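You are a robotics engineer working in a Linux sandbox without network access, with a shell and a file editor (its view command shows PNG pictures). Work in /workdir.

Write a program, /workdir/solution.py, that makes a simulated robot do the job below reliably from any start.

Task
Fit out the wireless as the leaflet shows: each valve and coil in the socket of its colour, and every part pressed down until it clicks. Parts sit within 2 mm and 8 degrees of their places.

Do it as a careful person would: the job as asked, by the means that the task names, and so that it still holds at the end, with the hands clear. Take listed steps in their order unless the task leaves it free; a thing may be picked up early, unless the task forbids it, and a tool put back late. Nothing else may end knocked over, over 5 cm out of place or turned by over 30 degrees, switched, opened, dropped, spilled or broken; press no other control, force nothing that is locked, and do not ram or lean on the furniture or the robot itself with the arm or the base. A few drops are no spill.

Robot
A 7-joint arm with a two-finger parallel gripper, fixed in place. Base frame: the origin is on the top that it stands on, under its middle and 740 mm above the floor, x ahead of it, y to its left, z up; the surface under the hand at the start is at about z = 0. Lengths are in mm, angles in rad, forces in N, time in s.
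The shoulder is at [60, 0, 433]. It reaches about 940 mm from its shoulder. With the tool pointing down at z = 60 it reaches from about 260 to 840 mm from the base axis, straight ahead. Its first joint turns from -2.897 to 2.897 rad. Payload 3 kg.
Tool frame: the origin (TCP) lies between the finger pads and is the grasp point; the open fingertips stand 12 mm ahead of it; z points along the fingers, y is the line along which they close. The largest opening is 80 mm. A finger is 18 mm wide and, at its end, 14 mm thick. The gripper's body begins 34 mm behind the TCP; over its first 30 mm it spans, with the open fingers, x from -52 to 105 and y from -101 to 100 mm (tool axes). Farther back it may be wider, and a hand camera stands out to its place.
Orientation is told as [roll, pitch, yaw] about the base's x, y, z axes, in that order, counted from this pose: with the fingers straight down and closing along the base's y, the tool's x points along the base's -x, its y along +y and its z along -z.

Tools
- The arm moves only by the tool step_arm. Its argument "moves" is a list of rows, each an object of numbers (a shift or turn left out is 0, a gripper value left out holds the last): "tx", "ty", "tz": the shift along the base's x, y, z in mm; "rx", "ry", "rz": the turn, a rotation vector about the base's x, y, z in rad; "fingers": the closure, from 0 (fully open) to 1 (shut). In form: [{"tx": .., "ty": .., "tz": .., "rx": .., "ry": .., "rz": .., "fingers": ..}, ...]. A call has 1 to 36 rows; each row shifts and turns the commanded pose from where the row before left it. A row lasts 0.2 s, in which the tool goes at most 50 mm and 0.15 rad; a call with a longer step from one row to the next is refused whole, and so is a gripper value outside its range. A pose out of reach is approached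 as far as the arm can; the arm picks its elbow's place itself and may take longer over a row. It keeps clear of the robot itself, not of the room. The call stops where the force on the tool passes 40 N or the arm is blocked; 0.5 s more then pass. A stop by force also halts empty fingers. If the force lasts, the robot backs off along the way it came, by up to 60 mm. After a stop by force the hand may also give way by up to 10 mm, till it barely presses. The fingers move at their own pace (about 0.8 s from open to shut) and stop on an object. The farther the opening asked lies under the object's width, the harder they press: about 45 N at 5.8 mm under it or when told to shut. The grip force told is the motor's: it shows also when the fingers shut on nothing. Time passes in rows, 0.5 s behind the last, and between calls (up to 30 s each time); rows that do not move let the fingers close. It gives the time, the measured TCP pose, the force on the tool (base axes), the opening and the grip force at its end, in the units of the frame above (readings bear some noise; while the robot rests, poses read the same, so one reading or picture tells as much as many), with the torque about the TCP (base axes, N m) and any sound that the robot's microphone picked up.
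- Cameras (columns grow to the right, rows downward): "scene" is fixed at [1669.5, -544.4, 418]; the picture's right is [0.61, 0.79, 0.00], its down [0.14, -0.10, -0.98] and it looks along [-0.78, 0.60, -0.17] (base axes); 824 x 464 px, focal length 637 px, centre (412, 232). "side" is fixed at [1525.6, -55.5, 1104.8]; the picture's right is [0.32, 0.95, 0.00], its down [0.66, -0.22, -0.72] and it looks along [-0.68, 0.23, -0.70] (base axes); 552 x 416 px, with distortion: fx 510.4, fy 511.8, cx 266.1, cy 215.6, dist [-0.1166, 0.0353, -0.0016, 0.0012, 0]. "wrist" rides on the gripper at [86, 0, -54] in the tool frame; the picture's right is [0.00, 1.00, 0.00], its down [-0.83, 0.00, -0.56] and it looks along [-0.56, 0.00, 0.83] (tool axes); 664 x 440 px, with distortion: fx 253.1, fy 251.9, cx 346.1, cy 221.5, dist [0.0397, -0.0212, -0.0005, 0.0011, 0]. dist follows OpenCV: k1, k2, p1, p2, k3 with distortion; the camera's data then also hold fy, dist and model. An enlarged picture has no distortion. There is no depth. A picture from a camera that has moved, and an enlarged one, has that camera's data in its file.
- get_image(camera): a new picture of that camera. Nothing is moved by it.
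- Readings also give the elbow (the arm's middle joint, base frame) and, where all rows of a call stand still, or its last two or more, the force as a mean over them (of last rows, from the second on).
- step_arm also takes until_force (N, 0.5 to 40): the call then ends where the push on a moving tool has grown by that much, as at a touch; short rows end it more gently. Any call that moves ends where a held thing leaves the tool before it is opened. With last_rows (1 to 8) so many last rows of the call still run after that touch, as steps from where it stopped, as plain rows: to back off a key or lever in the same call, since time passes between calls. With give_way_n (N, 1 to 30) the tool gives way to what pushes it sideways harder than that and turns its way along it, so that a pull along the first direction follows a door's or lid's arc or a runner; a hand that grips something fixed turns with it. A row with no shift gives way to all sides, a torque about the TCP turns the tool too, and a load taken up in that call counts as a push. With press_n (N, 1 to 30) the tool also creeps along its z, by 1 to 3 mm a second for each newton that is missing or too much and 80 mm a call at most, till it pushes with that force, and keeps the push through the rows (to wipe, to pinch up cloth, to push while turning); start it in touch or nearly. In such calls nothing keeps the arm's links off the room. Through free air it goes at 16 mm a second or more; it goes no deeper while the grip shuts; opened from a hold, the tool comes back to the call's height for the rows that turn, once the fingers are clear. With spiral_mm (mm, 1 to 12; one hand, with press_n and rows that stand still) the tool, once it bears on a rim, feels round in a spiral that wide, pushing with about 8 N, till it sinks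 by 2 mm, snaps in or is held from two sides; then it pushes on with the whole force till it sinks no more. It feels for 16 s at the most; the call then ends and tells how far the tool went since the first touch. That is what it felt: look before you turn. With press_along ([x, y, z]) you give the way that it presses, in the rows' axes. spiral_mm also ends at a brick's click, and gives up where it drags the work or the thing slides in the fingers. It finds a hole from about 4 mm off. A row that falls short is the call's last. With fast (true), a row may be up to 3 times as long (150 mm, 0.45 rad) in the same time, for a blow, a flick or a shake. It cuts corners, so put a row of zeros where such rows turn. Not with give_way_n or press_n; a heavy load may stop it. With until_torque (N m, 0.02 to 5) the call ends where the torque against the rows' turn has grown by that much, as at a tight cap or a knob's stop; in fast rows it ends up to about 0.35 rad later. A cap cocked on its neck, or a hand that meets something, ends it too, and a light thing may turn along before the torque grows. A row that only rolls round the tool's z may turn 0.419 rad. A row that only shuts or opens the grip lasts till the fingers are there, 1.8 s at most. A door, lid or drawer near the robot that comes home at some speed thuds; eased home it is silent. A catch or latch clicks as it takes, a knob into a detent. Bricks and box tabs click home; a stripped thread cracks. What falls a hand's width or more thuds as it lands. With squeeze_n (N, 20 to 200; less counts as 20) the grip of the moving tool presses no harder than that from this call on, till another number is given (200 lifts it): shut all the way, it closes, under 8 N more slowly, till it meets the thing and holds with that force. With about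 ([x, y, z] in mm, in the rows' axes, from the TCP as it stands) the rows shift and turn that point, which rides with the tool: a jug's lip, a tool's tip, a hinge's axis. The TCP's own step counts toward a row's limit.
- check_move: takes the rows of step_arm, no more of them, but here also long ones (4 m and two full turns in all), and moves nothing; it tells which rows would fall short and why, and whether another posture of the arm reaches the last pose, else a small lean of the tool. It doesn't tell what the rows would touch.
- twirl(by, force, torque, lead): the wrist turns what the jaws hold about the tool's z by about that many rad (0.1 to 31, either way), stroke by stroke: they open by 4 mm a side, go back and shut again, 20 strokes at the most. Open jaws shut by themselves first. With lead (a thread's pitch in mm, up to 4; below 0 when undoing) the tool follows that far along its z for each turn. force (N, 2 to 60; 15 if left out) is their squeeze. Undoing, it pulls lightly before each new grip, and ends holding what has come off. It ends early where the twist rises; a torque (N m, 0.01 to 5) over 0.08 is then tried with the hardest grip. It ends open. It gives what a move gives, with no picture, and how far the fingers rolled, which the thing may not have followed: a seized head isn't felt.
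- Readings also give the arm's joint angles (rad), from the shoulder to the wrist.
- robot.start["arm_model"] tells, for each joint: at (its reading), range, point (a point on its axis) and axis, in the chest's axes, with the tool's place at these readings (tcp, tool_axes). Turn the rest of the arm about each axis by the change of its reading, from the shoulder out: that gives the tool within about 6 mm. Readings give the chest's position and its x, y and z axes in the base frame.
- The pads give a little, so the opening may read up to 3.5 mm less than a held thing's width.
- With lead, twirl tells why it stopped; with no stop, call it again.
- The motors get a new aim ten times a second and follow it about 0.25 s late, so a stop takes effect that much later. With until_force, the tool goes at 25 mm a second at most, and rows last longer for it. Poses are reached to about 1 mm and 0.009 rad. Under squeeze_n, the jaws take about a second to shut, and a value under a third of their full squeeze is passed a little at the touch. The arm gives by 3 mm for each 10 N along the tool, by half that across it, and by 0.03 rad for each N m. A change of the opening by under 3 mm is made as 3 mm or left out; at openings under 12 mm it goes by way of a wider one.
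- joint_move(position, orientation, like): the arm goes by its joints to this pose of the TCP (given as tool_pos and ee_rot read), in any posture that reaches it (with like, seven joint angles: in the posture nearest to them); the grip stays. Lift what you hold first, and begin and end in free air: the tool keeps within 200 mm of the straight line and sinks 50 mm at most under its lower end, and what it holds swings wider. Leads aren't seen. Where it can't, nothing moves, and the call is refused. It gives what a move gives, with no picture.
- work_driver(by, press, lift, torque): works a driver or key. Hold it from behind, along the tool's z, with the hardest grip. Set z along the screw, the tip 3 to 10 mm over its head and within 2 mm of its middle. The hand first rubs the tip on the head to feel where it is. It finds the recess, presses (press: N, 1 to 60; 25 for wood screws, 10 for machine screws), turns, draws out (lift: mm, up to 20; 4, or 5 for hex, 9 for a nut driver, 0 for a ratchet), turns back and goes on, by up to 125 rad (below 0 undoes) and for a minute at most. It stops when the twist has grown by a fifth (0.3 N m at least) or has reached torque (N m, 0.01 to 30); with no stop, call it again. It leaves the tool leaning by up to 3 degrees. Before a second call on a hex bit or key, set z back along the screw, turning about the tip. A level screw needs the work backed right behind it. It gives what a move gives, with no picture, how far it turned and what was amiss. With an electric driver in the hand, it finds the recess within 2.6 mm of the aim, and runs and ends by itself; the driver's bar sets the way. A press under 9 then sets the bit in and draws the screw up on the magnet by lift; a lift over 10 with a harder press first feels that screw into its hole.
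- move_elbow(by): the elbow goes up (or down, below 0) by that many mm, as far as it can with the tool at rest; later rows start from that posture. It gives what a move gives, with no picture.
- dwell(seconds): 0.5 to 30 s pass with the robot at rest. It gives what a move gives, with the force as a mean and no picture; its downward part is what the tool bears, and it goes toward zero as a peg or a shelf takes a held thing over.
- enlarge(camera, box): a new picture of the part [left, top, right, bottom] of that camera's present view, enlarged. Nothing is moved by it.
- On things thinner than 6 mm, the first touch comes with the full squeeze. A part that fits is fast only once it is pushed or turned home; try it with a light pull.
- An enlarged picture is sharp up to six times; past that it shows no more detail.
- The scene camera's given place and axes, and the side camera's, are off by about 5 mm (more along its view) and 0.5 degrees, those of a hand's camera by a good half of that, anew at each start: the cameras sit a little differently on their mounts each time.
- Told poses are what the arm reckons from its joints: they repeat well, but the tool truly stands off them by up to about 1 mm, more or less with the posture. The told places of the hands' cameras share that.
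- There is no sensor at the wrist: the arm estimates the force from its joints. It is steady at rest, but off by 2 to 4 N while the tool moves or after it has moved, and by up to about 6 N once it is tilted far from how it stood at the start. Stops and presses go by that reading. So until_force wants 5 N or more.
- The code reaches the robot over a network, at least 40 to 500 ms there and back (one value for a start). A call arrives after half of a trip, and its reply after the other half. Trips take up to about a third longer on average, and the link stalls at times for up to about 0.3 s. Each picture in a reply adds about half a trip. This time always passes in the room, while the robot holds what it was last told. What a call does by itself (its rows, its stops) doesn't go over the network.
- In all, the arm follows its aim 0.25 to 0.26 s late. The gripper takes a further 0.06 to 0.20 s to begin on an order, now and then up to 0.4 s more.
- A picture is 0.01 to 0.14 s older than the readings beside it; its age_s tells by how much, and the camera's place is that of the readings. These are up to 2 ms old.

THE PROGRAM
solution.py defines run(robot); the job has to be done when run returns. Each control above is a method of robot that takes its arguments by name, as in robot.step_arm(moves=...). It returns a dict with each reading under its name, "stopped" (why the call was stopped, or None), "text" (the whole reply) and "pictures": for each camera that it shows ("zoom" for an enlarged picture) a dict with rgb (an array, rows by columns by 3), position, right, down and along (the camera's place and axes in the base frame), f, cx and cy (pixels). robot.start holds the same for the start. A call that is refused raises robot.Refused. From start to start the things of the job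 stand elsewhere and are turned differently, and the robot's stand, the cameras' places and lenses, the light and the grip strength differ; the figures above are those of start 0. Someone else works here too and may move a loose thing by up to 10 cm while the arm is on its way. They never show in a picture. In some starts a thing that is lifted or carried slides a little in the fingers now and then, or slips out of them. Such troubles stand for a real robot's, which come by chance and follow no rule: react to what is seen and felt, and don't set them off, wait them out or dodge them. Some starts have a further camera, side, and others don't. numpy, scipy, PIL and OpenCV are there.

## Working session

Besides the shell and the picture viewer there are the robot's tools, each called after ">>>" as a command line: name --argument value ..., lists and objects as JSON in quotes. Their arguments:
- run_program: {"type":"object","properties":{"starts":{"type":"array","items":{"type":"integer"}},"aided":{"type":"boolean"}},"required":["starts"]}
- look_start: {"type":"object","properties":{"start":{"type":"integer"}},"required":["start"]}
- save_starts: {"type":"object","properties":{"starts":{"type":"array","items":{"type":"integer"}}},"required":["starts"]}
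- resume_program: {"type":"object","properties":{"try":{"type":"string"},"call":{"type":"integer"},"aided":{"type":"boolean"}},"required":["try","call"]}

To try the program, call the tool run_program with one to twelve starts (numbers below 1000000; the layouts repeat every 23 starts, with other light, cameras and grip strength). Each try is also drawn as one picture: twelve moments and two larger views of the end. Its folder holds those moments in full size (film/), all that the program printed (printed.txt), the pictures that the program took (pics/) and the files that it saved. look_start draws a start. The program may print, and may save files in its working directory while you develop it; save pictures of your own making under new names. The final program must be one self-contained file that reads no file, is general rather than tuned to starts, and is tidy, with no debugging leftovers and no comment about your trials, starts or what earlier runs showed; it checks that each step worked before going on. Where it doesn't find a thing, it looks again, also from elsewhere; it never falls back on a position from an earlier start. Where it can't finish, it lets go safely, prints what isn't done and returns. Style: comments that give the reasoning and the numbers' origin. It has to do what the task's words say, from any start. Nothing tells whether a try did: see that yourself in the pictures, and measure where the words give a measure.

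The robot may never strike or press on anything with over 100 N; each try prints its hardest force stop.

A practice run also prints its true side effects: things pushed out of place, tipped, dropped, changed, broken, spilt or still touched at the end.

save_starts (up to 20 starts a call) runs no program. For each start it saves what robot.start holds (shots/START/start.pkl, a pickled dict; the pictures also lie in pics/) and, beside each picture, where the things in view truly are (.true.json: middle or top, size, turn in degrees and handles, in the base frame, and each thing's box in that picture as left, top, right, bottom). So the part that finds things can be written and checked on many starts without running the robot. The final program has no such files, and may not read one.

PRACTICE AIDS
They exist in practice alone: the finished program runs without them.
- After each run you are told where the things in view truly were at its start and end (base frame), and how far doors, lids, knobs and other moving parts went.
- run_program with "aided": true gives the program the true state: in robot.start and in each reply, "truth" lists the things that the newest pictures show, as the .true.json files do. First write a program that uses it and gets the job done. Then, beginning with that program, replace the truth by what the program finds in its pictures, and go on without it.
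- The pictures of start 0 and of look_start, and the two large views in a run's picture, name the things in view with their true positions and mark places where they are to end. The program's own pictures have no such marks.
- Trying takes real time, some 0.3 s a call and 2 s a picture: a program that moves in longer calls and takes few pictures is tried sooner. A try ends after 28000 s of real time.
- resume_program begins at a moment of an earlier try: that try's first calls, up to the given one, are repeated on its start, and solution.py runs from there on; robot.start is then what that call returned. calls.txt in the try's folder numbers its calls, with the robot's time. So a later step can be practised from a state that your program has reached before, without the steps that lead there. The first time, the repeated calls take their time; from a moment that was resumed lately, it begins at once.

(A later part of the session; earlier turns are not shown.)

```bash
cd /workdir; cat src/i_look.py
```

```text
# --------------------------------------------------------------------------
# Looking round
# --------------------------------------------------------------------------

# Parts with the plainest colours are looked for first; they then no longer mislead the search for the others.
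SEARCH_ORDER = ('red valve', 'blue coil', 'green coil', 'gold valve', 'can', 'grey valve', 'knob', 'aerial')
SURE_SPIN = 6.0         # a lead in the pins' score that clutter behind them doesn't bring about
TALLEST = 160.0         # the aerial in its stand
# Places in the board's frame whose wide pictures together cover the board, and then the rest of the table.
SURVEY_SPOTS = (((-200, -20), (-200, -230), (200, -230), (200, -20)),
                ((0, -150), (-380, -250), (-380, 150), (0, 230), (380, 0), (380, -250)))


def middle_of(name, T):
    return carry(T, SHAPES[name].middle)


def apart(name, A, B):
    """How far the part's axis has moved, at the end where that is more."""
    ends = np.outer([SHAPES[name].bottom, SHAPES[name].top], UP)
    return np.linalg.norm(carry(A, ends) - carry(B, ends), axis=1).max()


def plausible(vote, share):
    """A part that is really there gets a vote of about 2 for its colours, and half of its outline lies on edges.

    Glare can spoil the colours, so plain edges count by themselves.
    """
    return max(vote, -0.4) + 4 * share > 1.6


def box_round(point, half):
    return point + grid(*[(-half, half)] * 3)


class Lookout:
    """Keeps the picture of the world up to date."""

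    def __init__(self, arm):
        self.arm, self.camera = arm, Camera(arm)
        self.world = self.white = None
        self.seated = set()
        self.spins = {}               # for a part whose pins have been seen, the evidence for each of the SPINS
        self.surveys = 0

    @property
    def missing(self):
        return [name for name in SEARCH_ORDER if name not in self.world.parts and name != self.arm.held]

    @property
    def loose(self):
        return [name for name in SEARCH_ORDER if name in self.world.parts and name not in self.seated]

    @property
    def room(self):
        """The world to move in: while a part is missing, it may stand anywhere."""
        return World(self.world.case, self.world.parts, TALLEST - 25 if self.missing else 0.0)

    def forget(self, name):
        self.world = self.world.without(name)
        self.seated.discard(name)
        self.spins.pop(name, None)

    def spin_known(self, name):
        return name in self.spins and best_spin(SHAPES[name], self.spins[name])[1] > SURE_SPIN

    def weigh_spin(self, name, T, views):
        """Add these views to the evidence of how the pins are turned; return the pose turned to suit it."""
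        shape, others = SHAPES[name], self.world.without(name)
        scores = self.spins.get(name, 0) + sum(find_spin(shape, T, view, others) for view in views)
        dev_note('  spin', name, *best_spin(shape, scores - self.spins.get(name, 0)), 'all', *best_spin(shape, scores))  #DEV
        best = best_spin(shape, scores)[0]
        self.spins[name] = np.roll(scores, -best)
        return T @ pose(turn(2, SPINS[best]))

    def loosen_spin(self, name):
        """Closing or opening fingers may roll the part by a few degrees."""
        known = self.spin_known(name)
        self.spins.pop(name, None)
        if known:
            period = 2 * np.pi / len(SHAPES[name].pins)
            rolled = (SPINS + period / 2) % period - period / 2
            self.spins[name] = 1.5 * SURE_SPIN * np.exp(-0.5 * (rolled / (7 * DEG)) ** 2)

    def find_case(self):
        """Sweep the table from high up till the case shows, then measure it and the camera's mounting error."""
        # Till the table's layout is known, the hand stays higher than the leaflet, the tallest thing on it.
        unknown = World(pose(p=(5000, 0, 0)), level=280.0)
        ahead = np.arctan2(self.arm.tool[1, 3], self.arm.tool[0, 3])
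        for (radius, lean), swing in itertools.product(((450, 20), (520, 5), (380, 35)), (0, 0.8, -0.8, 1.6, -1.6)):
            T = pose(turn(2, ahead + swing)) @ pose(turn(1, lean * DEG) @ FINGERS_DOWN, (radius, 0, 420))
            cost, q = reach(unknown, T[None], self.arm.q)
            if np.isfinite(cost[0]):
                self.arm.travel(unknown, q[0])
                case = spot_case(self.camera.shoot())
                if case is not None:
                    break
        else:
            raise Setback('the case is not to be seen')
        middle, corners = carry(case, SOCKET_TOP * UP), carry(case, grid((-135, 140), (-75, 75), [SOCKET_TOP]))
        views = []
        for azimuth, lean in ((0, 5), (0, 40), (90, 35), (-90, 35)):
            azimuths, leans = grid(azimuth + np.array([0, -20, 20, -45, 45]), (lean, 0.7 * lean)).T * DEG
            self.camera.aim(World(case, level=TALLEST - 25), middle,
                            from_above(azimuths + np.arctan2(-middle[1], -middle[0]), leans), (270, 320),
                            0.1 * np.arange(len(leans)))
            views.append(self.camera.shoot(corners))
        for _ in range(2):
            case, self.camera.correction, count = fit_case(views, case)
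            for view in views:
                view.camera = view.told @ self.camera.correction
        if count < 12:        # half of the six sockets in four views
            raise Setback('the sockets are not plainly seen')
        self.world, self.white = World(case), grey_socket_colour(views, case)
        dev_note('case', case[:3, 3], count, case=case, white=self.white, correction=self.camera.correction)  #DEV
        return views

    def overview(self, spot, azimuth):
        """A wide picture of the table round the spot, taken a little aslant so that standing parts show their sides."""
        azimuths, leans = grid(np.arange(0, 360, 30), (22, 12, 32, 3)).T * DEG
        costs = 1 - np.cos(azimuths - azimuth) + np.abs(leans - 22 * DEG) * 6
        self.camera.aim(self.room, spot, from_above(azimuths, leans), (400, 360, 440), costs, self.world.board[:3, 0])
        return self.camera.shoot(spot + grid((-310, 310), (-200, 200), [0]) @ self.world.board[:3, :3].T)

    def survey(self, views=()):
        """Look for the missing parts: round the board first, then over the whole table; each time from a new side."""
        side = np.arctan2(*-self.world.board[1::-1, 1]) + self.surveys * 100 * DEG
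        self.surveys += 1
        on_case = [] if views else [(CASE_ON_BOARD[:2, 3], side + k) for k in (np.pi / 2, -np.pi / 2)]
        views = list(views)
        for more, spots in zip((on_case, []), SURVEY_SPOTS):
            for (x, y), azimuth in more + [(spot, side) for spot in spots]:
                with contextlib.suppress(Setback):
                    views.append(self.overview(carry(self.world.board, (x, y, 20)), azimuth))
            # What is found is looked at from close by.  If it isn't there, those pictures keep it from coming back.
            for _ in range(2 * bool(views)):
                found = self.search(views)
                for name in found:
                    with contextlib.suppress(Setback):
                        close = self.close_ups(name)
                        views += [] if self.measure(name, close) else close
                if set(found) <= set(self.loose):
                    break
            if not self.missing:
                return

    def search(self, views):
        """Look in these views for the missing parts, and for any that have moved; list those found."""
        search = Search(views, self.world, self.white)
        for name in self.loose:
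            vote, area = search.judge(name, self.world.parts[name])
            if area > 8 and vote < 0.4:
                self.forget(name)
                search.remove(name)
        region = carry(self.world.board, grid(spaced(-580, 580, 7), spaced(-410, 355, 7), (22, 38, 60, 92, 116)))
        height = World(self.world.case).distance(region, within=65.0)
        region = region[(height > 8) & ((height < 45) | (region[:, 2] < 70))]
        names = self.missing
        for name in names:
            search.place(name, search.find(name, region)[0])
        for name in names:
            T, vote, area = search.find(name, region, search.world.parts[name])
            T, share = fit_edges(SHAPES[name], T, views, search.world.without(name), (6, 4, 2), pins=False)
            dev_note('search', name, vote, area, share, views=views, items=[(name, T)])  #DEV
            if area > 8 and plausible(vote, share):
                search.place(name, T)
                self.world = self.world.with_part(name, T)
            else:
                search.remove(name)
        return [name for name in names if name in self.loose]

    def close_ups(self, name):
        """Two pictures of the part: from both its ends if it lies, else from two sides."""
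        T, shape, views = self.world.parts[name], SHAPES[name], []
        target = middle_of(name, T)
        azimuths, leans = grid(np.arange(0, 360, 20), (48, 36, 24, 10)).T * DEG
        directions = from_above(azimuths, leans)
        marks = carry(T, np.outer(np.linspace(shape.bottom, shape.top, 5), UP))
        sight = marks[:, None] + directions[:, None, None] * spaced(20, 200, 10)[:, None]
        hidden = (self.world.without(name).distance(sight, within=5.0).min(-1) < 3).mean(-1)
        for end in (1, -1):
            if abs(T[2, 2]) < 0.7:
                costs = 4 * (1 - end * directions @ T[:3, 2])
            else:
                alike = sum((directions[:, :2] @ unit(view.eye - target)[:2]) ** 2 for view in views)
                costs = 4 * (1 - np.sin(leans) + alike)
            # Two pictures from nearly one place would leave the distance open.
            costs += sum(30 * (directions @ unit(view.eye - target) > np.cos(25 * DEG)) for view in views)
            self.camera.aim(self.room, target, directions, (220, 270, 330), costs + 6 * hidden)
            views.append(self.camera.shoot(box_round(target, 62)))
        return views

    def measure(self, name, views):
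        """Find a loose part's exact pose in its close-ups, or else count it as missing; tell whether it is there."""
        search, bare = Search(views, self.world, self.white), World(self.world.case)
        old = self.world.parts[name]
        region = carry(old, SHAPES[name].key[1] * UP) + grid(*[spaced(-42, 42, 6)] * 2, spaced(-18, 27, 9))
        region = region[bare.distance(region) > 6]
        T, share = self.refit(name, search.find(name, region, old)[0] if len(region) else old, old, views)
        vote, area = search.judge(name, T)
        dev_note('inspect', name, vote, area, share, apart(name, T, old), views=views, items=[(name, T)])  #DEV
        body = SHAPES[name].hull[SHAPES[name].hull[:, 2] > 0]
        sunk = bare.gap(T, body) < -7        # deeper in something solid than a fit is ever off
        if share < 0.22 or area < 6 or sunk or not plausible(vote, share):
            self.forget(name)
            return False
        if apart(name, T, old) > 4:
            self.spins.pop(name, None)
        if SHAPES[name].hides_spin and T[2, 2] < 0.9:
            T = self.weigh_spin(name, T, views)
        self.world = self.world.with_part(name, T)
        return True

    def inspect(self, name, neighbours=True):
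        """Measure a loose part from close by, and then those of its neighbours that seem to have moved."""
        for _ in range(2):
            old, views = self.world.parts[name], self.close_ups(name)
            if not self.measure(name, views):
                raise Setback(f'the {name} is not where it was')
            if apart(name, old, self.world.parts[name]) < 25:        # else the pictures may show only a part of it
                break
        search = Search(views, self.world, self.white)
        for other in self.loose if neighbours else ():
            old = self.world.parts[other]
            if other != name and search.judge(other, old)[1] > 12:
                T, share = fit_edges(SHAPES[other], old, views, self.world.without(other), (3, 1.5), NEAR, pins=False)
                dev_note('  beside', other, *search.judge(other, old), share, apart(other, T, old), views=views, items=[(other, T)])  #DEV
                if share < 0.2 or apart(other, T, old) > 4:
                    self.inspect(other, False)

    def refit(self, name, T, old, views):
        """The best of the edge fits that start from the new pose and from the old one, with the old spin."""
        shape, others = SHAPES[name], self.world.without(name)

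        def best(starts):
            return max((fit_edges(shape, start, views, others, (5, 3, 1.5), pins=False) for start in starts),
                       key=lambda fit: fit[1])

        found = best([T, old])
        if shape.hides_spin:
            # A coil's winding fits just as well end for end, and so does a valve's glass; only the base tells.
            flipped = best([found[0] @ pose(turn(0, np.pi), 2 * shape.key[1] * UP)])
            found = flipped if flipped[1] > 1.1 * found[1] else found
        if found[1] < 0.42:
            # A good fit has about half of its points on edges.  Try round about, and standing upright as well.
            middle = pose(p=shape.middle)
            nudges = small_motion(np.random.default_rng(0).normal(0, 1, (8, 6)) * (4, 4, 4, 0.15, 0.15, 0.15))
            x, y, z = middle_of(name, T) - shape.middle
            levels = sorted((0, BOARD_TOP, RACK_TOP, PANEL_TOP), key=lambda level: abs(level - z))[:2]
            starts = list(T @ middle @ nudges @ inv(middle)) + [pose(p=(x, y, level)) for level in levels]
            found = max(found, best(starts), key=lambda fit: fit[1])
        x = found[0][:3, :3].T @ old[:3, 0]
        return found[0] @ pose(turn(2, 0 if shape.bars else np.arctan2(x[1], x[0]))), found[1]

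    def picture_of(self, points, border):
        return self.camera.shoot(box_round(points[:, None], border).reshape(-1, 3))

    def measure_held(self):
        """Fit the held part's pose in the fingers; tell whether it is seen well enough to be seated."""
        arm, name = self.arm, self.arm.held
        shape, old = SHAPES[name], arm.tool @ arm.in_hand
        whole = self.picture_of(carry(old, shape.hull[::5]), 6)

        def fit(start, windows):
            """The pose, its share, and the length of outline on edges beyond the 15 % that chance puts there."""
            T, share = fit_edges(shape, start, [whole], self.world, windows, (2, 2, 3, 0.1, 0.1, 0.1), pins=False)
            return T, share, (share - 0.15) * (~visible_outline(shape, T, whole, self.world, 1.5)[2]).sum() * 1.5

        T, share, length = fit(old, (2, 1))
        # The part may have swung about the pads' common axis, or slid along its own.  That is believed
        # only if it fits clearly better, since an edge of the background may line up with the part's.
        slips = grid(np.arange(-30, 31, 15) * DEG, (-10, 0, 10)) if share < 0.35 else [(0, 0)]
        slid = max((fit(arm.tool @ pose(turn(1, swing)) @ arm.in_hand @ pose(p=slide * UP), (6, 4, 2, 1))
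                    for swing, slide in slips), key=lambda found: found[2])
        T, share = slid[:2] if slid[2] > 1.15 * length + 5 else (T, share)
        if share < 0.15:
            dev_note('held NOT SEEN', name, share, views=[whole], items=[(name, T)])  #DEV
            return False
        foot = self.picture_of(carry(T, shape.hull[shape.hull[:, 2] < 22]), 3)
        pins_show = visible_outline(shape, T, foot, self.world, 1.5)[2].sum() > 8
        if shape.hides_spin and pins_show:
            T = self.weigh_spin(name, T, [foot])
        T = fit_edges(shape, T, [whole, foot], self.world, (1.2, 0.8), (1, 1, 1, 0.03, 0.03, 0.05),
                      pins=self.spin_known(name))[0]
        dev_note('held', name, share, pins_show, apart(name, T, old), dev_grip(inv(arm.tool) @ T), views=[whole, foot], items=[(name, T)])  #DEV
        arm.in_hand = inv(whole.tool) @ T
        return pins_show or not shape.hides_spin

    def sight(self, marks, place):
        """The place as the camera sees it from here, which takes out the error of the arm's reckoning."""
        view = self.camera.shoot(box_round(place[:3, 3], 50))
        world = self.world.with_part(self.arm.held, view.tool @ self.arm.in_hand) if self.arm.held else self.world
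        case, share = fit_edges(marks, self.world.case, [view], world, (3, 1.5, 1), (0.8,) * 3 + (0.002,) * 3,
                                pivot=carry(inv(self.world.case), place[:3, 3]))
        seen = carry(case @ inv(self.world.case), place[:3, 3])
        dev_note('sight', share, seen - place[:3, 3], views=[view], items=[('case' if marks is CASE_MARKS else 'rack', case)])  #DEV
        return pose(place[:3, :3], seen) if share > 0.15 else place

    def off_seat(self, name, views):
        """Whether the views show the seat without the part, or the part a good way off it."""
        seat = self.world.parts[name]
        T, share = fit_edges(SHAPES[name], seat, views, self.world.without(name), (4, 2, 1),
                             (1, 1, 2, 0.03, 0.03, 0.03), pins=False)
        vote, area = Search(views, self.world, self.white).judge(name, seat)
        dev_note('check', name, share, vote, area, middle_of(name, T) - middle_of(name, seat), views=views, items=[(name, T)])  #DEV
        gone = area > 8 and vote < 0.2 and share < 0.15
        return gone or share > 0.3 and np.linalg.norm(middle_of(name, T) - middle_of(name, seat)) > 4

    def check_seats(self, names, views):
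        """Make sure that these parts stand on their seats; one that doesn't, also from close by, is loose again."""
        for name in names:
            if self.off_seat(name, views) and self.off_seat(name, self.close_ups(name)):
                self.seated.discard(name)
                raise Setback(f'the {name} is not on its seat')
```

```bash
cd /workdir; cat src/d_motion.py | sed -n 150,383p; cat t51.py
```

```text
        done = np.r_[0, np.cumsum(effort + 1e-6)]
        at = spaced(0, done[-1], 1)
        return pose(Slerp(done, turns)(at).as_matrix(), np.stack([np.interp(at, done, x) for x in path[:, :3, 3].T], 1))

    def ways(self, world, goal):
        """Rows that lead over all obstacles to the tool pose of the posture goal, in several ways, the best first."""
        points, ends = self.moving_points(), np.stack([self.aim, links(goal)[-1]])
        middle = self.load.mean(0) if self.held else np.zeros(3)
        (a, b), twist = carry(ends, middle), difference(*ends)[1]
        t = np.linspace(0, 1, int((np.linalg.norm(b - a) + 200 * np.abs(goal - self.q).max()) / 25) + 3)[:, None]
        # The tool turns the shortest way, or else as it would if all joints went evenly.
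        turnings = (Rotation.from_rotvec(t * twist).as_matrix() @ ends[0, :3, :3],
                    links(self.q + t * (goal - self.q))[-1][:, :3, :3])
        lifts = np.arange(0, 330, 12.0)

        def over_obstacles(line, R, arch, rounds):
            """A few rounds take the corners off the lifted line; many draw it taut like a string."""
            path = pose(R, line) @ pose(p=-middle)
            path[0] = self.aim
            gaps = world.gap(path, points)
            margin = margins(gaps, 20)
            low = gaps < margin
            free = world.gap(shifted(path[low, None], lifts[:, None] * UP), points) > margin[low, None]
            if free[:, -1].all():
                z = line[:, 2] + arch * np.sqrt(np.sin(np.pi * t[:, 0]).clip(0))
                z[low] = np.maximum(z[low], line[low, 2] + lifts[len(lifts) - free[:, ::-1].argmin(1)])
                for _ in range(rounds):
                    z[1:-1] = np.maximum(z[1:-1], (z[:-2] + z[2:]) / 2)
                yield self.in_rows(shifted(path, np.outer(z - line[:, 2], UP)))

        if self.held:
            # The farther a part falls, the farther it rolls.  So it stays down for as long as it can, and it
            # is turned on the way, before it or after it, whichever keeps it nearest to the table and the case.
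            found = []
            for shares, R in itertools.product((t, t ** 2.5, 1 - (1 - t) ** 2.5), turnings):
                line = round_the_column(a, b, shares)
                line[1:-1, 2] = min(a[2], b[2])
                found += over_obstacles(line, R, 0, 3)
            bare = World(world.case)
            yield from sorted(found, key=lambda rows: (bare.distance(carry(rows, middle), within=300.0) ** 2).sum())
        for (bulge, arch), R in itertools.product(((0, 0), (0, 70), (90, 30), (90, 150)), turnings):
            yield from over_obstacles(round_the_column(a, b, t, bulge), R, arch, len(t) ** 2)

    def course(self, world, goal, inner=None):
        """The first of the ways to the goal that the arm can follow clear of everything, or None.

        In straight moves the arm picks its posture itself; that has to be about as good as the goal,
        or as what the goal leads to at the pose inner.
        """
        def drawback(q):
            on_arrival = min(crowding(world, q[None])[0], 30)
            q = q[None] if inner is None else follow(q[None], inner)
            if np.isnan(q).any():
                return np.inf
            return (awkwardness(q) + clumsiness(q))[0] + max(crowding(world, q)[0], on_arrival)

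        for rows in self.ways(world, goal):
            q = trace(self.q, rows)
            if q is not None and drawback(q[-1]) < max(drawback(goal), 1) + 1:
                gaps, arm_gaps = world.gap(rows, self.moving_points()), world.arm_gap(q, self.load)
                if ((gaps > margins(gaps, 12) - 1) & (arm_gaps > margins(arm_gaps, 20))).all():
                    return rows
        return None

    def arrive(self, T):
        """Make sure that a long move has ended at T."""
        shift, twist = np.linalg.norm(difference(T, self.tool), axis=1)
        dev_note('  arrive', shift, 100 * twist)  #DEV
        # Poses are reached to about 1 mm and 0.009 rad; more than that is an error that has crept into the tracking.
        self.aim, self.lag = T if shift < 1.5 and twist < 0.012 else self.tool, np.zeros(6)
        self.check_hold()
        if shift > 6:
            raise Setback(f'a move was stopped ({self.reply["stopped"]})')

    def glide(self, rows):
        for first in range(0, len(rows) - 1, MOST_ROWS):
            some = rows[first:first + MOST_ROWS + 1]
            self.note(self.robot.step_arm(moves=[as_row(*difference(A, B)) for A, B in zip(some, some[1:])]))
            self.arrive(some[-1])

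    def route(self, world, goal):
        """Postures for joint moves that lead to the goal well clear of everything, or None.

        The joints go evenly from here to there, corrected so that the tool keeps to an arch over the table.
        """
        points = self.moving_points()

        def gaps(q):
            return np.minimum(world.gap(links(q)[-1], points), world.arm_gap(q, self.load))

        def arch(a, b, lift):
            t = np.linspace(0, 1, int(np.abs(b - a).max() / 0.7) + 2 + (lift > 0) * 2)[:, None]
            q = a + t * (b - a)
            want = round_the_column(*links(np.stack([a, b]))[-1][:, :3, 3], t)
            want += lift * np.sqrt(np.sin(np.pi * t).clip(0)) * UP
            for _ in range(15):
                room = np.sqrt(np.clip(np.minimum(q - JOINT_LOW, JOINT_HIGH - q), 0, 0.5))
                J = jacobian(q)[:, :3] * room[:, None]
                error = (want - links(q)[-1][:, :3, 3])[..., None] / 1000
                move = np.swapaxes(J, 1, 2) @ np.linalg.solve(J @ np.swapaxes(J, 1, 2) + 2e-3 * np.eye(3), error)
                q[1:-1] = np.clip(q + (move[..., 0] * room).clip(-0.15, 0.15), JOINT_LOW + 0.1, JOINT_HIGH - 0.1)[1:-1]
            return q

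        def clear(path):
            fine = np.concatenate([np.linspace(a, b, int(np.abs(b - a).max() / 0.05) + 3)[:-1]
                                   for a, b in zip(path, path[1:])] + [path[-1:]])
            gap = gaps(fine)
            return (gap > min(35, gap[0] - 1, gap[-1] - 1)).all() and np.abs(np.diff(path, axis=0)).max() < 1.1

        for lift in (0, 50, 110, 180, 260):
            path = arch(self.q, goal, lift)
            if clear(path):
                return path
        draw = np.random.default_rng(0)
        for _ in range(60):
            via = np.clip((self.q + goal) / 2 + draw.normal(0, 0.6, 7), JOINT_LOW + 0.2, JOINT_HIGH - 0.2)
            if gaps(via[None])[0] > 35:
                path = np.concatenate([arch(self.q, via, 40), arch(via, goal, 40)[1:]])
                if clear(path):
                    return path
        return None

    def swing(self, world, goal):
        """Change over to the posture goal by joint moves, out in the open."""
        path = self.route(world, goal)
        if path is None:
            raise Setback('no free way for the arm')
        for q in path[1:]:
            T = links(q)[-1]
            try:
                self.note(self.robot.joint_move(
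                    position=T[:3, 3].tolist(), like=q.tolist(),
                    orientation=Rotation.from_matrix(T[:3, :3] @ FINGERS_DOWN).as_euler('xyz').tolist()))
            except self.robot.Refused as refusal:
                dev_note('refused', self.q, q, self.tool[:3, 3], T[:3, 3], T[:3, 2], path=path)  #DEV
                raise Setback(f'a move was refused ({refusal})') from None
            self.arrive(T)

    def escape(self, world, T, start, rooms=((12, 12, 12), (12, 12, 4), (7, 4, 4))):
        """Tool poses that lead from T, in the posture start, out into the open; and the posture there.

        This is a best-first search over small shifts and turns, since the way out from between the
        robot's own column and the case may be a winding one.  Each of the rooms to keep is tried in turn.
        """
        points = self.moving_points()
        shifts = 22 * unit(grid(*[(-1, 0, 1)] * 3))
        turns = np.concatenate([turn(axis, (-0.13, 0.13)) for axis in range(3)])
        seen, queue, least = set(), [], None
        ways, tools, q = [[T]], T[None], start[None]
        for _ in range(120):
            # The room for the hand and for the arm in mm, and for the joints in hundredths of a rad.
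            gaps = np.stack([world.gap(tools, points, within=WIDE_BERTH), world.arm_gap(q, self.load),
                             100 * np.minimum(q - JOINT_LOW, JOINT_HIGH - q).min(1)], 1)
            least = np.minimum(gaps[0] - 1, rooms[0]) if least is None else least
            lack = (np.maximum((WIDE_BERTH, 30, 15) - gaps, 0).sum(1) + 10 * np.maximum(clumsiness(q).clip(0, 4) - 1, 0)
                    + 0.3 * np.maximum(340 - np.linalg.norm((tools[:, :3, 3] - SHOULDER)[:, :2], axis=1), 0))
            for k in np.flatnonzero((gaps > least).all(1)):
                queue.append((lack[k] + 2 * len(ways[k]) - 0.05 * tools[k, 2, 3], lack[k], ways[k] + [tools[k]], q[k]))
            queue.sort(key=lambda entry: entry[0])
            for _, wanting, way, posture in queue:
                if wanting < 1:
                    return np.array(way), posture
            steps = []
            while queue and len(steps) < 100:
                _, _, way, posture = queue.pop(0)
                for step in [*shifted(way[-1], shifts), *pose(turns @ way[-1][:3, :3], way[-1][:3, 3])]:
                    cell = tuple(np.r_[step[:3, 3] / 16, step[:3, :3].ravel() / 0.1].round())
                    if cell not in seen:
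                        seen.add(cell)
                        steps.append((way, step, posture))
            if not steps:
                break
            ways, tools, q = zip(*steps)
            before, q = q, follow(np.array(q), np.array(tools), 5)
            able = np.flatnonzero(np.abs(q - before).max(1) < 0.25)
            ways, tools, q = [ways[k] for k in able], np.array(tools)[able], q[able]
        if rooms[1:]:
            return self.escape(world, T, start, rooms[1:])
        raise Setback('no way out into the open')

    def travel(self, world, goal, inner=None):
        """Go through free air to the tool pose of the posture goal, by straight moves if they will do."""
        rows = self.course(world, goal, inner)
        if rows is None:
            dev_note('  escape', self.held, self.q, goal, goal=goal, inner=inner, level=world.level)  #DEV
            self.glide(self.in_rows(self.escape(world, self.aim, self.q)[0]))
            rows = self.course(world, goal, inner)
        if rows is None:
            dev_note('  swing', self.held, self.q, goal, goal=goal, inner=inner, level=world.level)  #DEV
            way, posture = self.escape(world, links(goal)[-1], goal)
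            self.swing(world, posture)
            rows = self.in_rows(np.concatenate([[self.aim], way[-2::-1]]))
            if trace(self.q, rows) is None:
                raise Setback('the arm came to an unfit posture')
        self.glide(rows)

    def way_out(self, world, T, q):
        """The nearest pose in free air that a straight move from T leads to, and the posture there."""
        points, options = self.moving_points(), []
        lengths = np.arange(0, 250, 8.0)
        outward = unit((T[:3, 3] - SHOULDER) * [1, 1, 0])
        for k, way in enumerate((UP, unit(2 * UP - T[:3, 2]), unit(UP - T[:3, 2]), -T[:3, 2], unit(2 * UP + outward))):
            path = shifted(T, lengths[:, None] * way)
            there = follow(np.tile(q, (len(path), 1)), path)
            count = np.r_[np.isnan(there).any(1), True].argmax()
            if count:
                gap = np.minimum(world.gap(path[:count], points), world.arm_gap(there[:count]) + 8)
                # Beside the robot's own column there may be no more room however high the hand goes.
                end = np.argmax(gap > min(FREE_AIR, gap.max() - 1))
                squeeze = np.maximum(min(gap[0], 4) - gap[:end + 1].min(), 0)
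                options.append((squeeze + 0.5 * k + 0.3 * max(FREE_AIR - gap[end], 0), path[end], there[end]))
        if not options:
            raise Setback('no straight way out')
        return min(options, key=lambda option: option[0])[1:]

    def come(self, world, T, inner, q):
        """Go to the pose T among things, through free air first and then feeling its way.

        From there the arm has to get on to the pose inner, which the posture q suits.
        """
        outside, posture = self.way_out(world, T, follow(q[None], T)[0])
        self.travel(world, posture, inner)
        dev_note('  outside', T[:3, 3] - outside[:3, 3], self.force)  #DEV
        if np.linalg.norm(outside[:3, 3] - T[:3, 3]) > 1 and self.line(T, until_force=10):
            dev_note('  MET', self.held, T[:3, 3] - outside[:3, 3], self.tool[:3, 3] - outside[:3, 3], self.force, self.reply['stopped'], world.gap(self.tool, self.moving_points(HAND_FINE)), world.arm_gap(self.q[None]), self.q, tool=self.tool)  #DEV
            self.line(outside)
            dev_note('  back', self.force)  #DEV
            raise Setback('the hand met something on its way in')

    def rise(self, world):
        """Get out into free air."""
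        outside = self.way_out(world, self.aim, self.q)[0]
        if np.linalg.norm(outside[:3, 3] - self.aim[:3, 3]) > 1:
            self.line(outside, step=10 if self.held else 20)
import os; os.environ['OMP_NUM_THREADS']=os.environ['OPENBLAS_NUM_THREADS']='1'
from show import *
cnt=0
for d in sorted(glob.glob('runs/02[789]_*'))[int(sys.argv[1])::2]:
    L=log(d)
    for n in L['notes']:
        w=n['line'].split()
        if w[2]=='held' and w[3]!='NOT':
            name,old=n['items'][0]; shape=SHAPES[name]; whole=L['views'][n['views'][0]]; W=World(L['case'],n['parts']).without(name)
            def fit(start, windows):
                T, share = fit_edges(shape, start, [whole], W, windows, (2, 2, 3, 0.1, 0.1, 0.1), pins=False)
                return T, share, (share - 0.15) * (~visible_outline(shape, T, whole, W, 1.5)[2]).sum() * 1.5
            T,share,length=fit(old,(2,1))
            if not 0.33<share<0.5: continue
            cnt+=1; ih=inv(whole.tool)@old
            slid=max((fit(whole.tool@pose(turn(1,a))@ih@pose(p=s*UP),(6,4,2,1)) for a,s in grid(np.arange(-30,31,15)*DEG,(-10,0,10))),key=lambda f:f[2])
            if slid[2]>1.15*length+5: print(d[5:],n['line'][:60],'| %.2f -> %.2f moved %.1f'%(share,slid[1],apart(name,T,slid[0])),flush=True)
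print(cnt)
```

```bash
cd /workdir; sed -n 1,150p src/d_motion.py; cat ed.py
```

```text
# --------------------------------------------------------------------------
# Moving
# --------------------------------------------------------------------------

class Setback(Exception):
    """A step didn't work; the job goes on from a fresh look."""


class Dropped(Setback):
    """The part has left the fingers."""


FULL_OPENING, MOST_ROWS = 80.0, 36      # the limits of the gripper and of a call
ARM_MARGIN = 12.0       # twice the 6 mm to which the arm's model is good
LEAST_ARM_GAP = 4.0     # where there is no other way; the balls that stand for the arm are on the large side
FREE_AIR = 24.0         # long moves begin and end at least this far from everything
WIDE_BERTH = 60.0       # the same for joint moves, whose path is not known exactly
CARRY_STEP = 14.0       # 70 mm/s: should a round part slip out, it is too slow to roll off the table
HAND_CORNERS = grid((-50, 105), (-100, 100), (-150, 0))


def crowding(world, q, margin=ARM_MARGIN):
    """A cost for postures in which the arm is nearer to something than the margin."""
    gap = world.arm_gap(q)
    return np.where(gap > LEAST_ARM_GAP, 1.5 * np.maximum(margin - gap, 0), np.inf)


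def as_row(shift, twist):
    return dict(zip(('tx', 'ty', 'tz', 'rx', 'ry', 'rz'), np.r_[shift, twist].tolist()))


def round_the_column(a, b, t, bulge=0.0):
    """Points at the shares t (n, 1) of the way from a to b, which bends round the robot's own column."""
    points, arc = a + t * (b - a), np.sin(np.pi * t)
    out = points[:, :2] - SHOULDER[:2]
    radius = np.linalg.norm(out, axis=1, keepdims=True)
    # At 380 mm from the shoulder the hand is clear of the column however it is turned.
    least = np.minimum(380, radius[0] + t * (radius[-1] - radius[0]) + 0.25 * np.linalg.norm(b - a) * arc)
    points[:, :2] = SHOULDER[:2] + unit(out) * (np.maximum(radius, least) + bulge * arc)
    return points


def margins(gaps, most):
    """The room to be kept along a way with these gaps; its ends may be nearer to things than the rest."""
    away = np.arange(len(gaps))
    return np.minimum(most, np.minimum(gaps[0] + away, gaps[-1] + away[::-1])) - 2


def reach(world, tools, near=None, margin=ARM_MARGIN):
    """For each tool pose, the cost of the handiest free posture (infinite if there is none), and that posture."""
    costs, best = np.full(len(tools), np.inf), np.zeros((len(tools), 7))
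    q, which = postures(tools, 0.12)
    cost = awkwardness(q) + (0 if near is None else 0.25 * np.linalg.norm(q - near, axis=1))
    order = np.lexsort((cost, which))
    order = order[cost[order] < 8]
    rank = np.arange(len(order)) - np.searchsorted(which[order], which[order])
    # Checking for room is slow, so only a few of each pose's postures are checked, the handiest first.
    for k in (0, 2, 5, 9, 14):
        some = order[(rank == k) & (cost[order] < costs[which[order]] - 0.3)]
        if len(some):
            total = cost[some] + clumsiness(q[some]) + crowding(world, q[some], margin)
            better = total < costs[which[some]]
            costs[which[some[better]]], best[which[some[better]]] = total[better], q[some[better]]
    return costs, best


class Arm:
    """The robot's calls, with the commanded pose and what the hand holds kept track of."""

    def __init__(self, robot):
        self.robot = robot
        self.clicked = False
        self.held = None          # the name of the part in the fingers
        self.in_hand = None       # its pose in the tool frame
        self.grip_width = None
        self.note(robot.start)
        self.aim = self.tool
        self.lag = np.zeros(6)    # by how much the commanded pose has lately led the measured one

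    def note(self, reply):
        self.reply = reply
        self.tool = pose(Rotation.from_euler('xyz', reply['ee_rot']).as_matrix() @ FINGERS_DOWN, reply['tool_pos'])
        self.q = np.array(reply['joint angles'], float)
        self.force = np.array(reply['wrist_force'], float)
        self.opening = reply['gripper_width']
        self.listen(reply)
        if 'now the measured one' in str(reply.get('stopped')):        # as after a stop at 40 N
            self.aim = self.tool

    def listen(self, reply):
        self.clicked |= any(sound in str(reply.get('heard')) for sound in ('snap', 'click'))

    def check_hold(self):
        """The fingers are told to shut, so they close further as soon as the part slides or goes."""
        if self.held and (self.opening < self.grip_width - 2 or self.reply['grip_force'] < 8):
            self.fingers(0)
            self.grip_width = self.opening
            if self.opening < 2.5:        # the thinnest thing held, the aerial's mast, is three times that
                name, self.held = self.held, None
                raise Dropped(f'the {name} left the fingers')

    def line(self, T, step=30.0, pressing=False, **options):
        """Go straight to T at step mm a row; tell whether the call was stopped on the way."""
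        shift, twist = difference(self.aim, T)
        count = int(np.clip(np.ceil(max(np.linalg.norm(shift) / step, np.linalg.norm(twist) / 0.03)), 1, MOST_ROWS))
        start, reply = self.aim, self.robot.step_arm(moves=[as_row(shift / count, twist / count)] * count, **options)
        self.aim, stopped = T, bool(reply['stopped'])
        if stopped:
            # A touch leaves the commanded pose on the line, as far along as the tool got.
            part = (reply['tool_pos'] - start[:3, 3]) @ shift / max(shift @ shift, 1e-9)
            self.aim = pose(Rotation.from_rotvec(np.clip(part, 0, 1) * twist).as_matrix() @ start[:3, :3],
                            start[:3, 3] + part * shift)
        self.note(reply)
        if np.linalg.norm(self.aim[:3, 3] - self.tool[:3, 3]) > 4 and np.linalg.norm(self.force) < 6 and not pressing:
            self.aim, stopped = self.tool, True      # the rows fell short
        self.check_hold()
        return stopped

    def steer(self, T, **options):
        """Like line, but allowing for the joints' friction, which leaves the tool up to 1 mm off its aim."""
        stopped = self.line(pose(Rotation.from_rotvec(self.lag[3:]).as_matrix() @ T[:3, :3], T[:3, 3] + self.lag[:3]),
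                            **options)
        if not stopped:
            self.lag += 0.6 * (np.concatenate(difference(self.tool, self.aim)) - self.lag)
        return stopped

    def fingers(self, opening, **options):
        self.note(self.robot.step_arm(moves=[{'fingers': float(np.clip(1 - opening / FULL_OPENING, 0, 1))}], **options))

    def moving_points(self, body=HAND_COARSE):
        """The hand with what it holds, in the tool frame."""
        load = [carry(self.in_hand, SHAPES[self.held].hull)] if self.held else []
        return np.concatenate([body, finger_points(self.opening)[::3]] + load)

    @property
    def load(self):
        """A few points on what is held, in the tool frame."""
        return carry(self.in_hand, SHAPES[self.held].hull[::8]) if self.held else NO_PINS

    def in_rows(self, path):
        """The path of tool poses, cut evenly into steps that are fit to be rows."""
        def steps(points):
            return np.linalg.norm(np.diff(carry(path, points), axis=0), axis=-1).max(-1, initial=0)

        # 32 mm and 0.12 rad stay safely under a row's limits of 50 mm and 0.15 rad.
        turns = Rotation.from_matrix(path[:, :3, :3])
        effort = np.max([steps(HAND_CORNERS) / 32, (turns[1:] * turns[:-1].inv()).magnitude() / 0.12,
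                         steps(self.load.mean(0, keepdims=True) if self.held else NO_PINS) / CARRY_STEP], 0)
        done = np.r_[0, np.cumsum(effort + 1e-6)]
def sub(f,a,b,n=1):
    f='/workdir/src/'+f if not f.startswith('/') else f
    s=open(f).read(); assert s.count(a)>=1,(f,a); open(f,'w').write(s.replace(a,b) if n==0 else s.replace(a,b,n))
def between(f,a,b,new):
    f='/workdir/src/'+f
    s=open(f).read(); i=s.index(a); j=s.index(b,i+1) if b else len(s); open(f,'w').write(s[:i]+new+s[j:])
```

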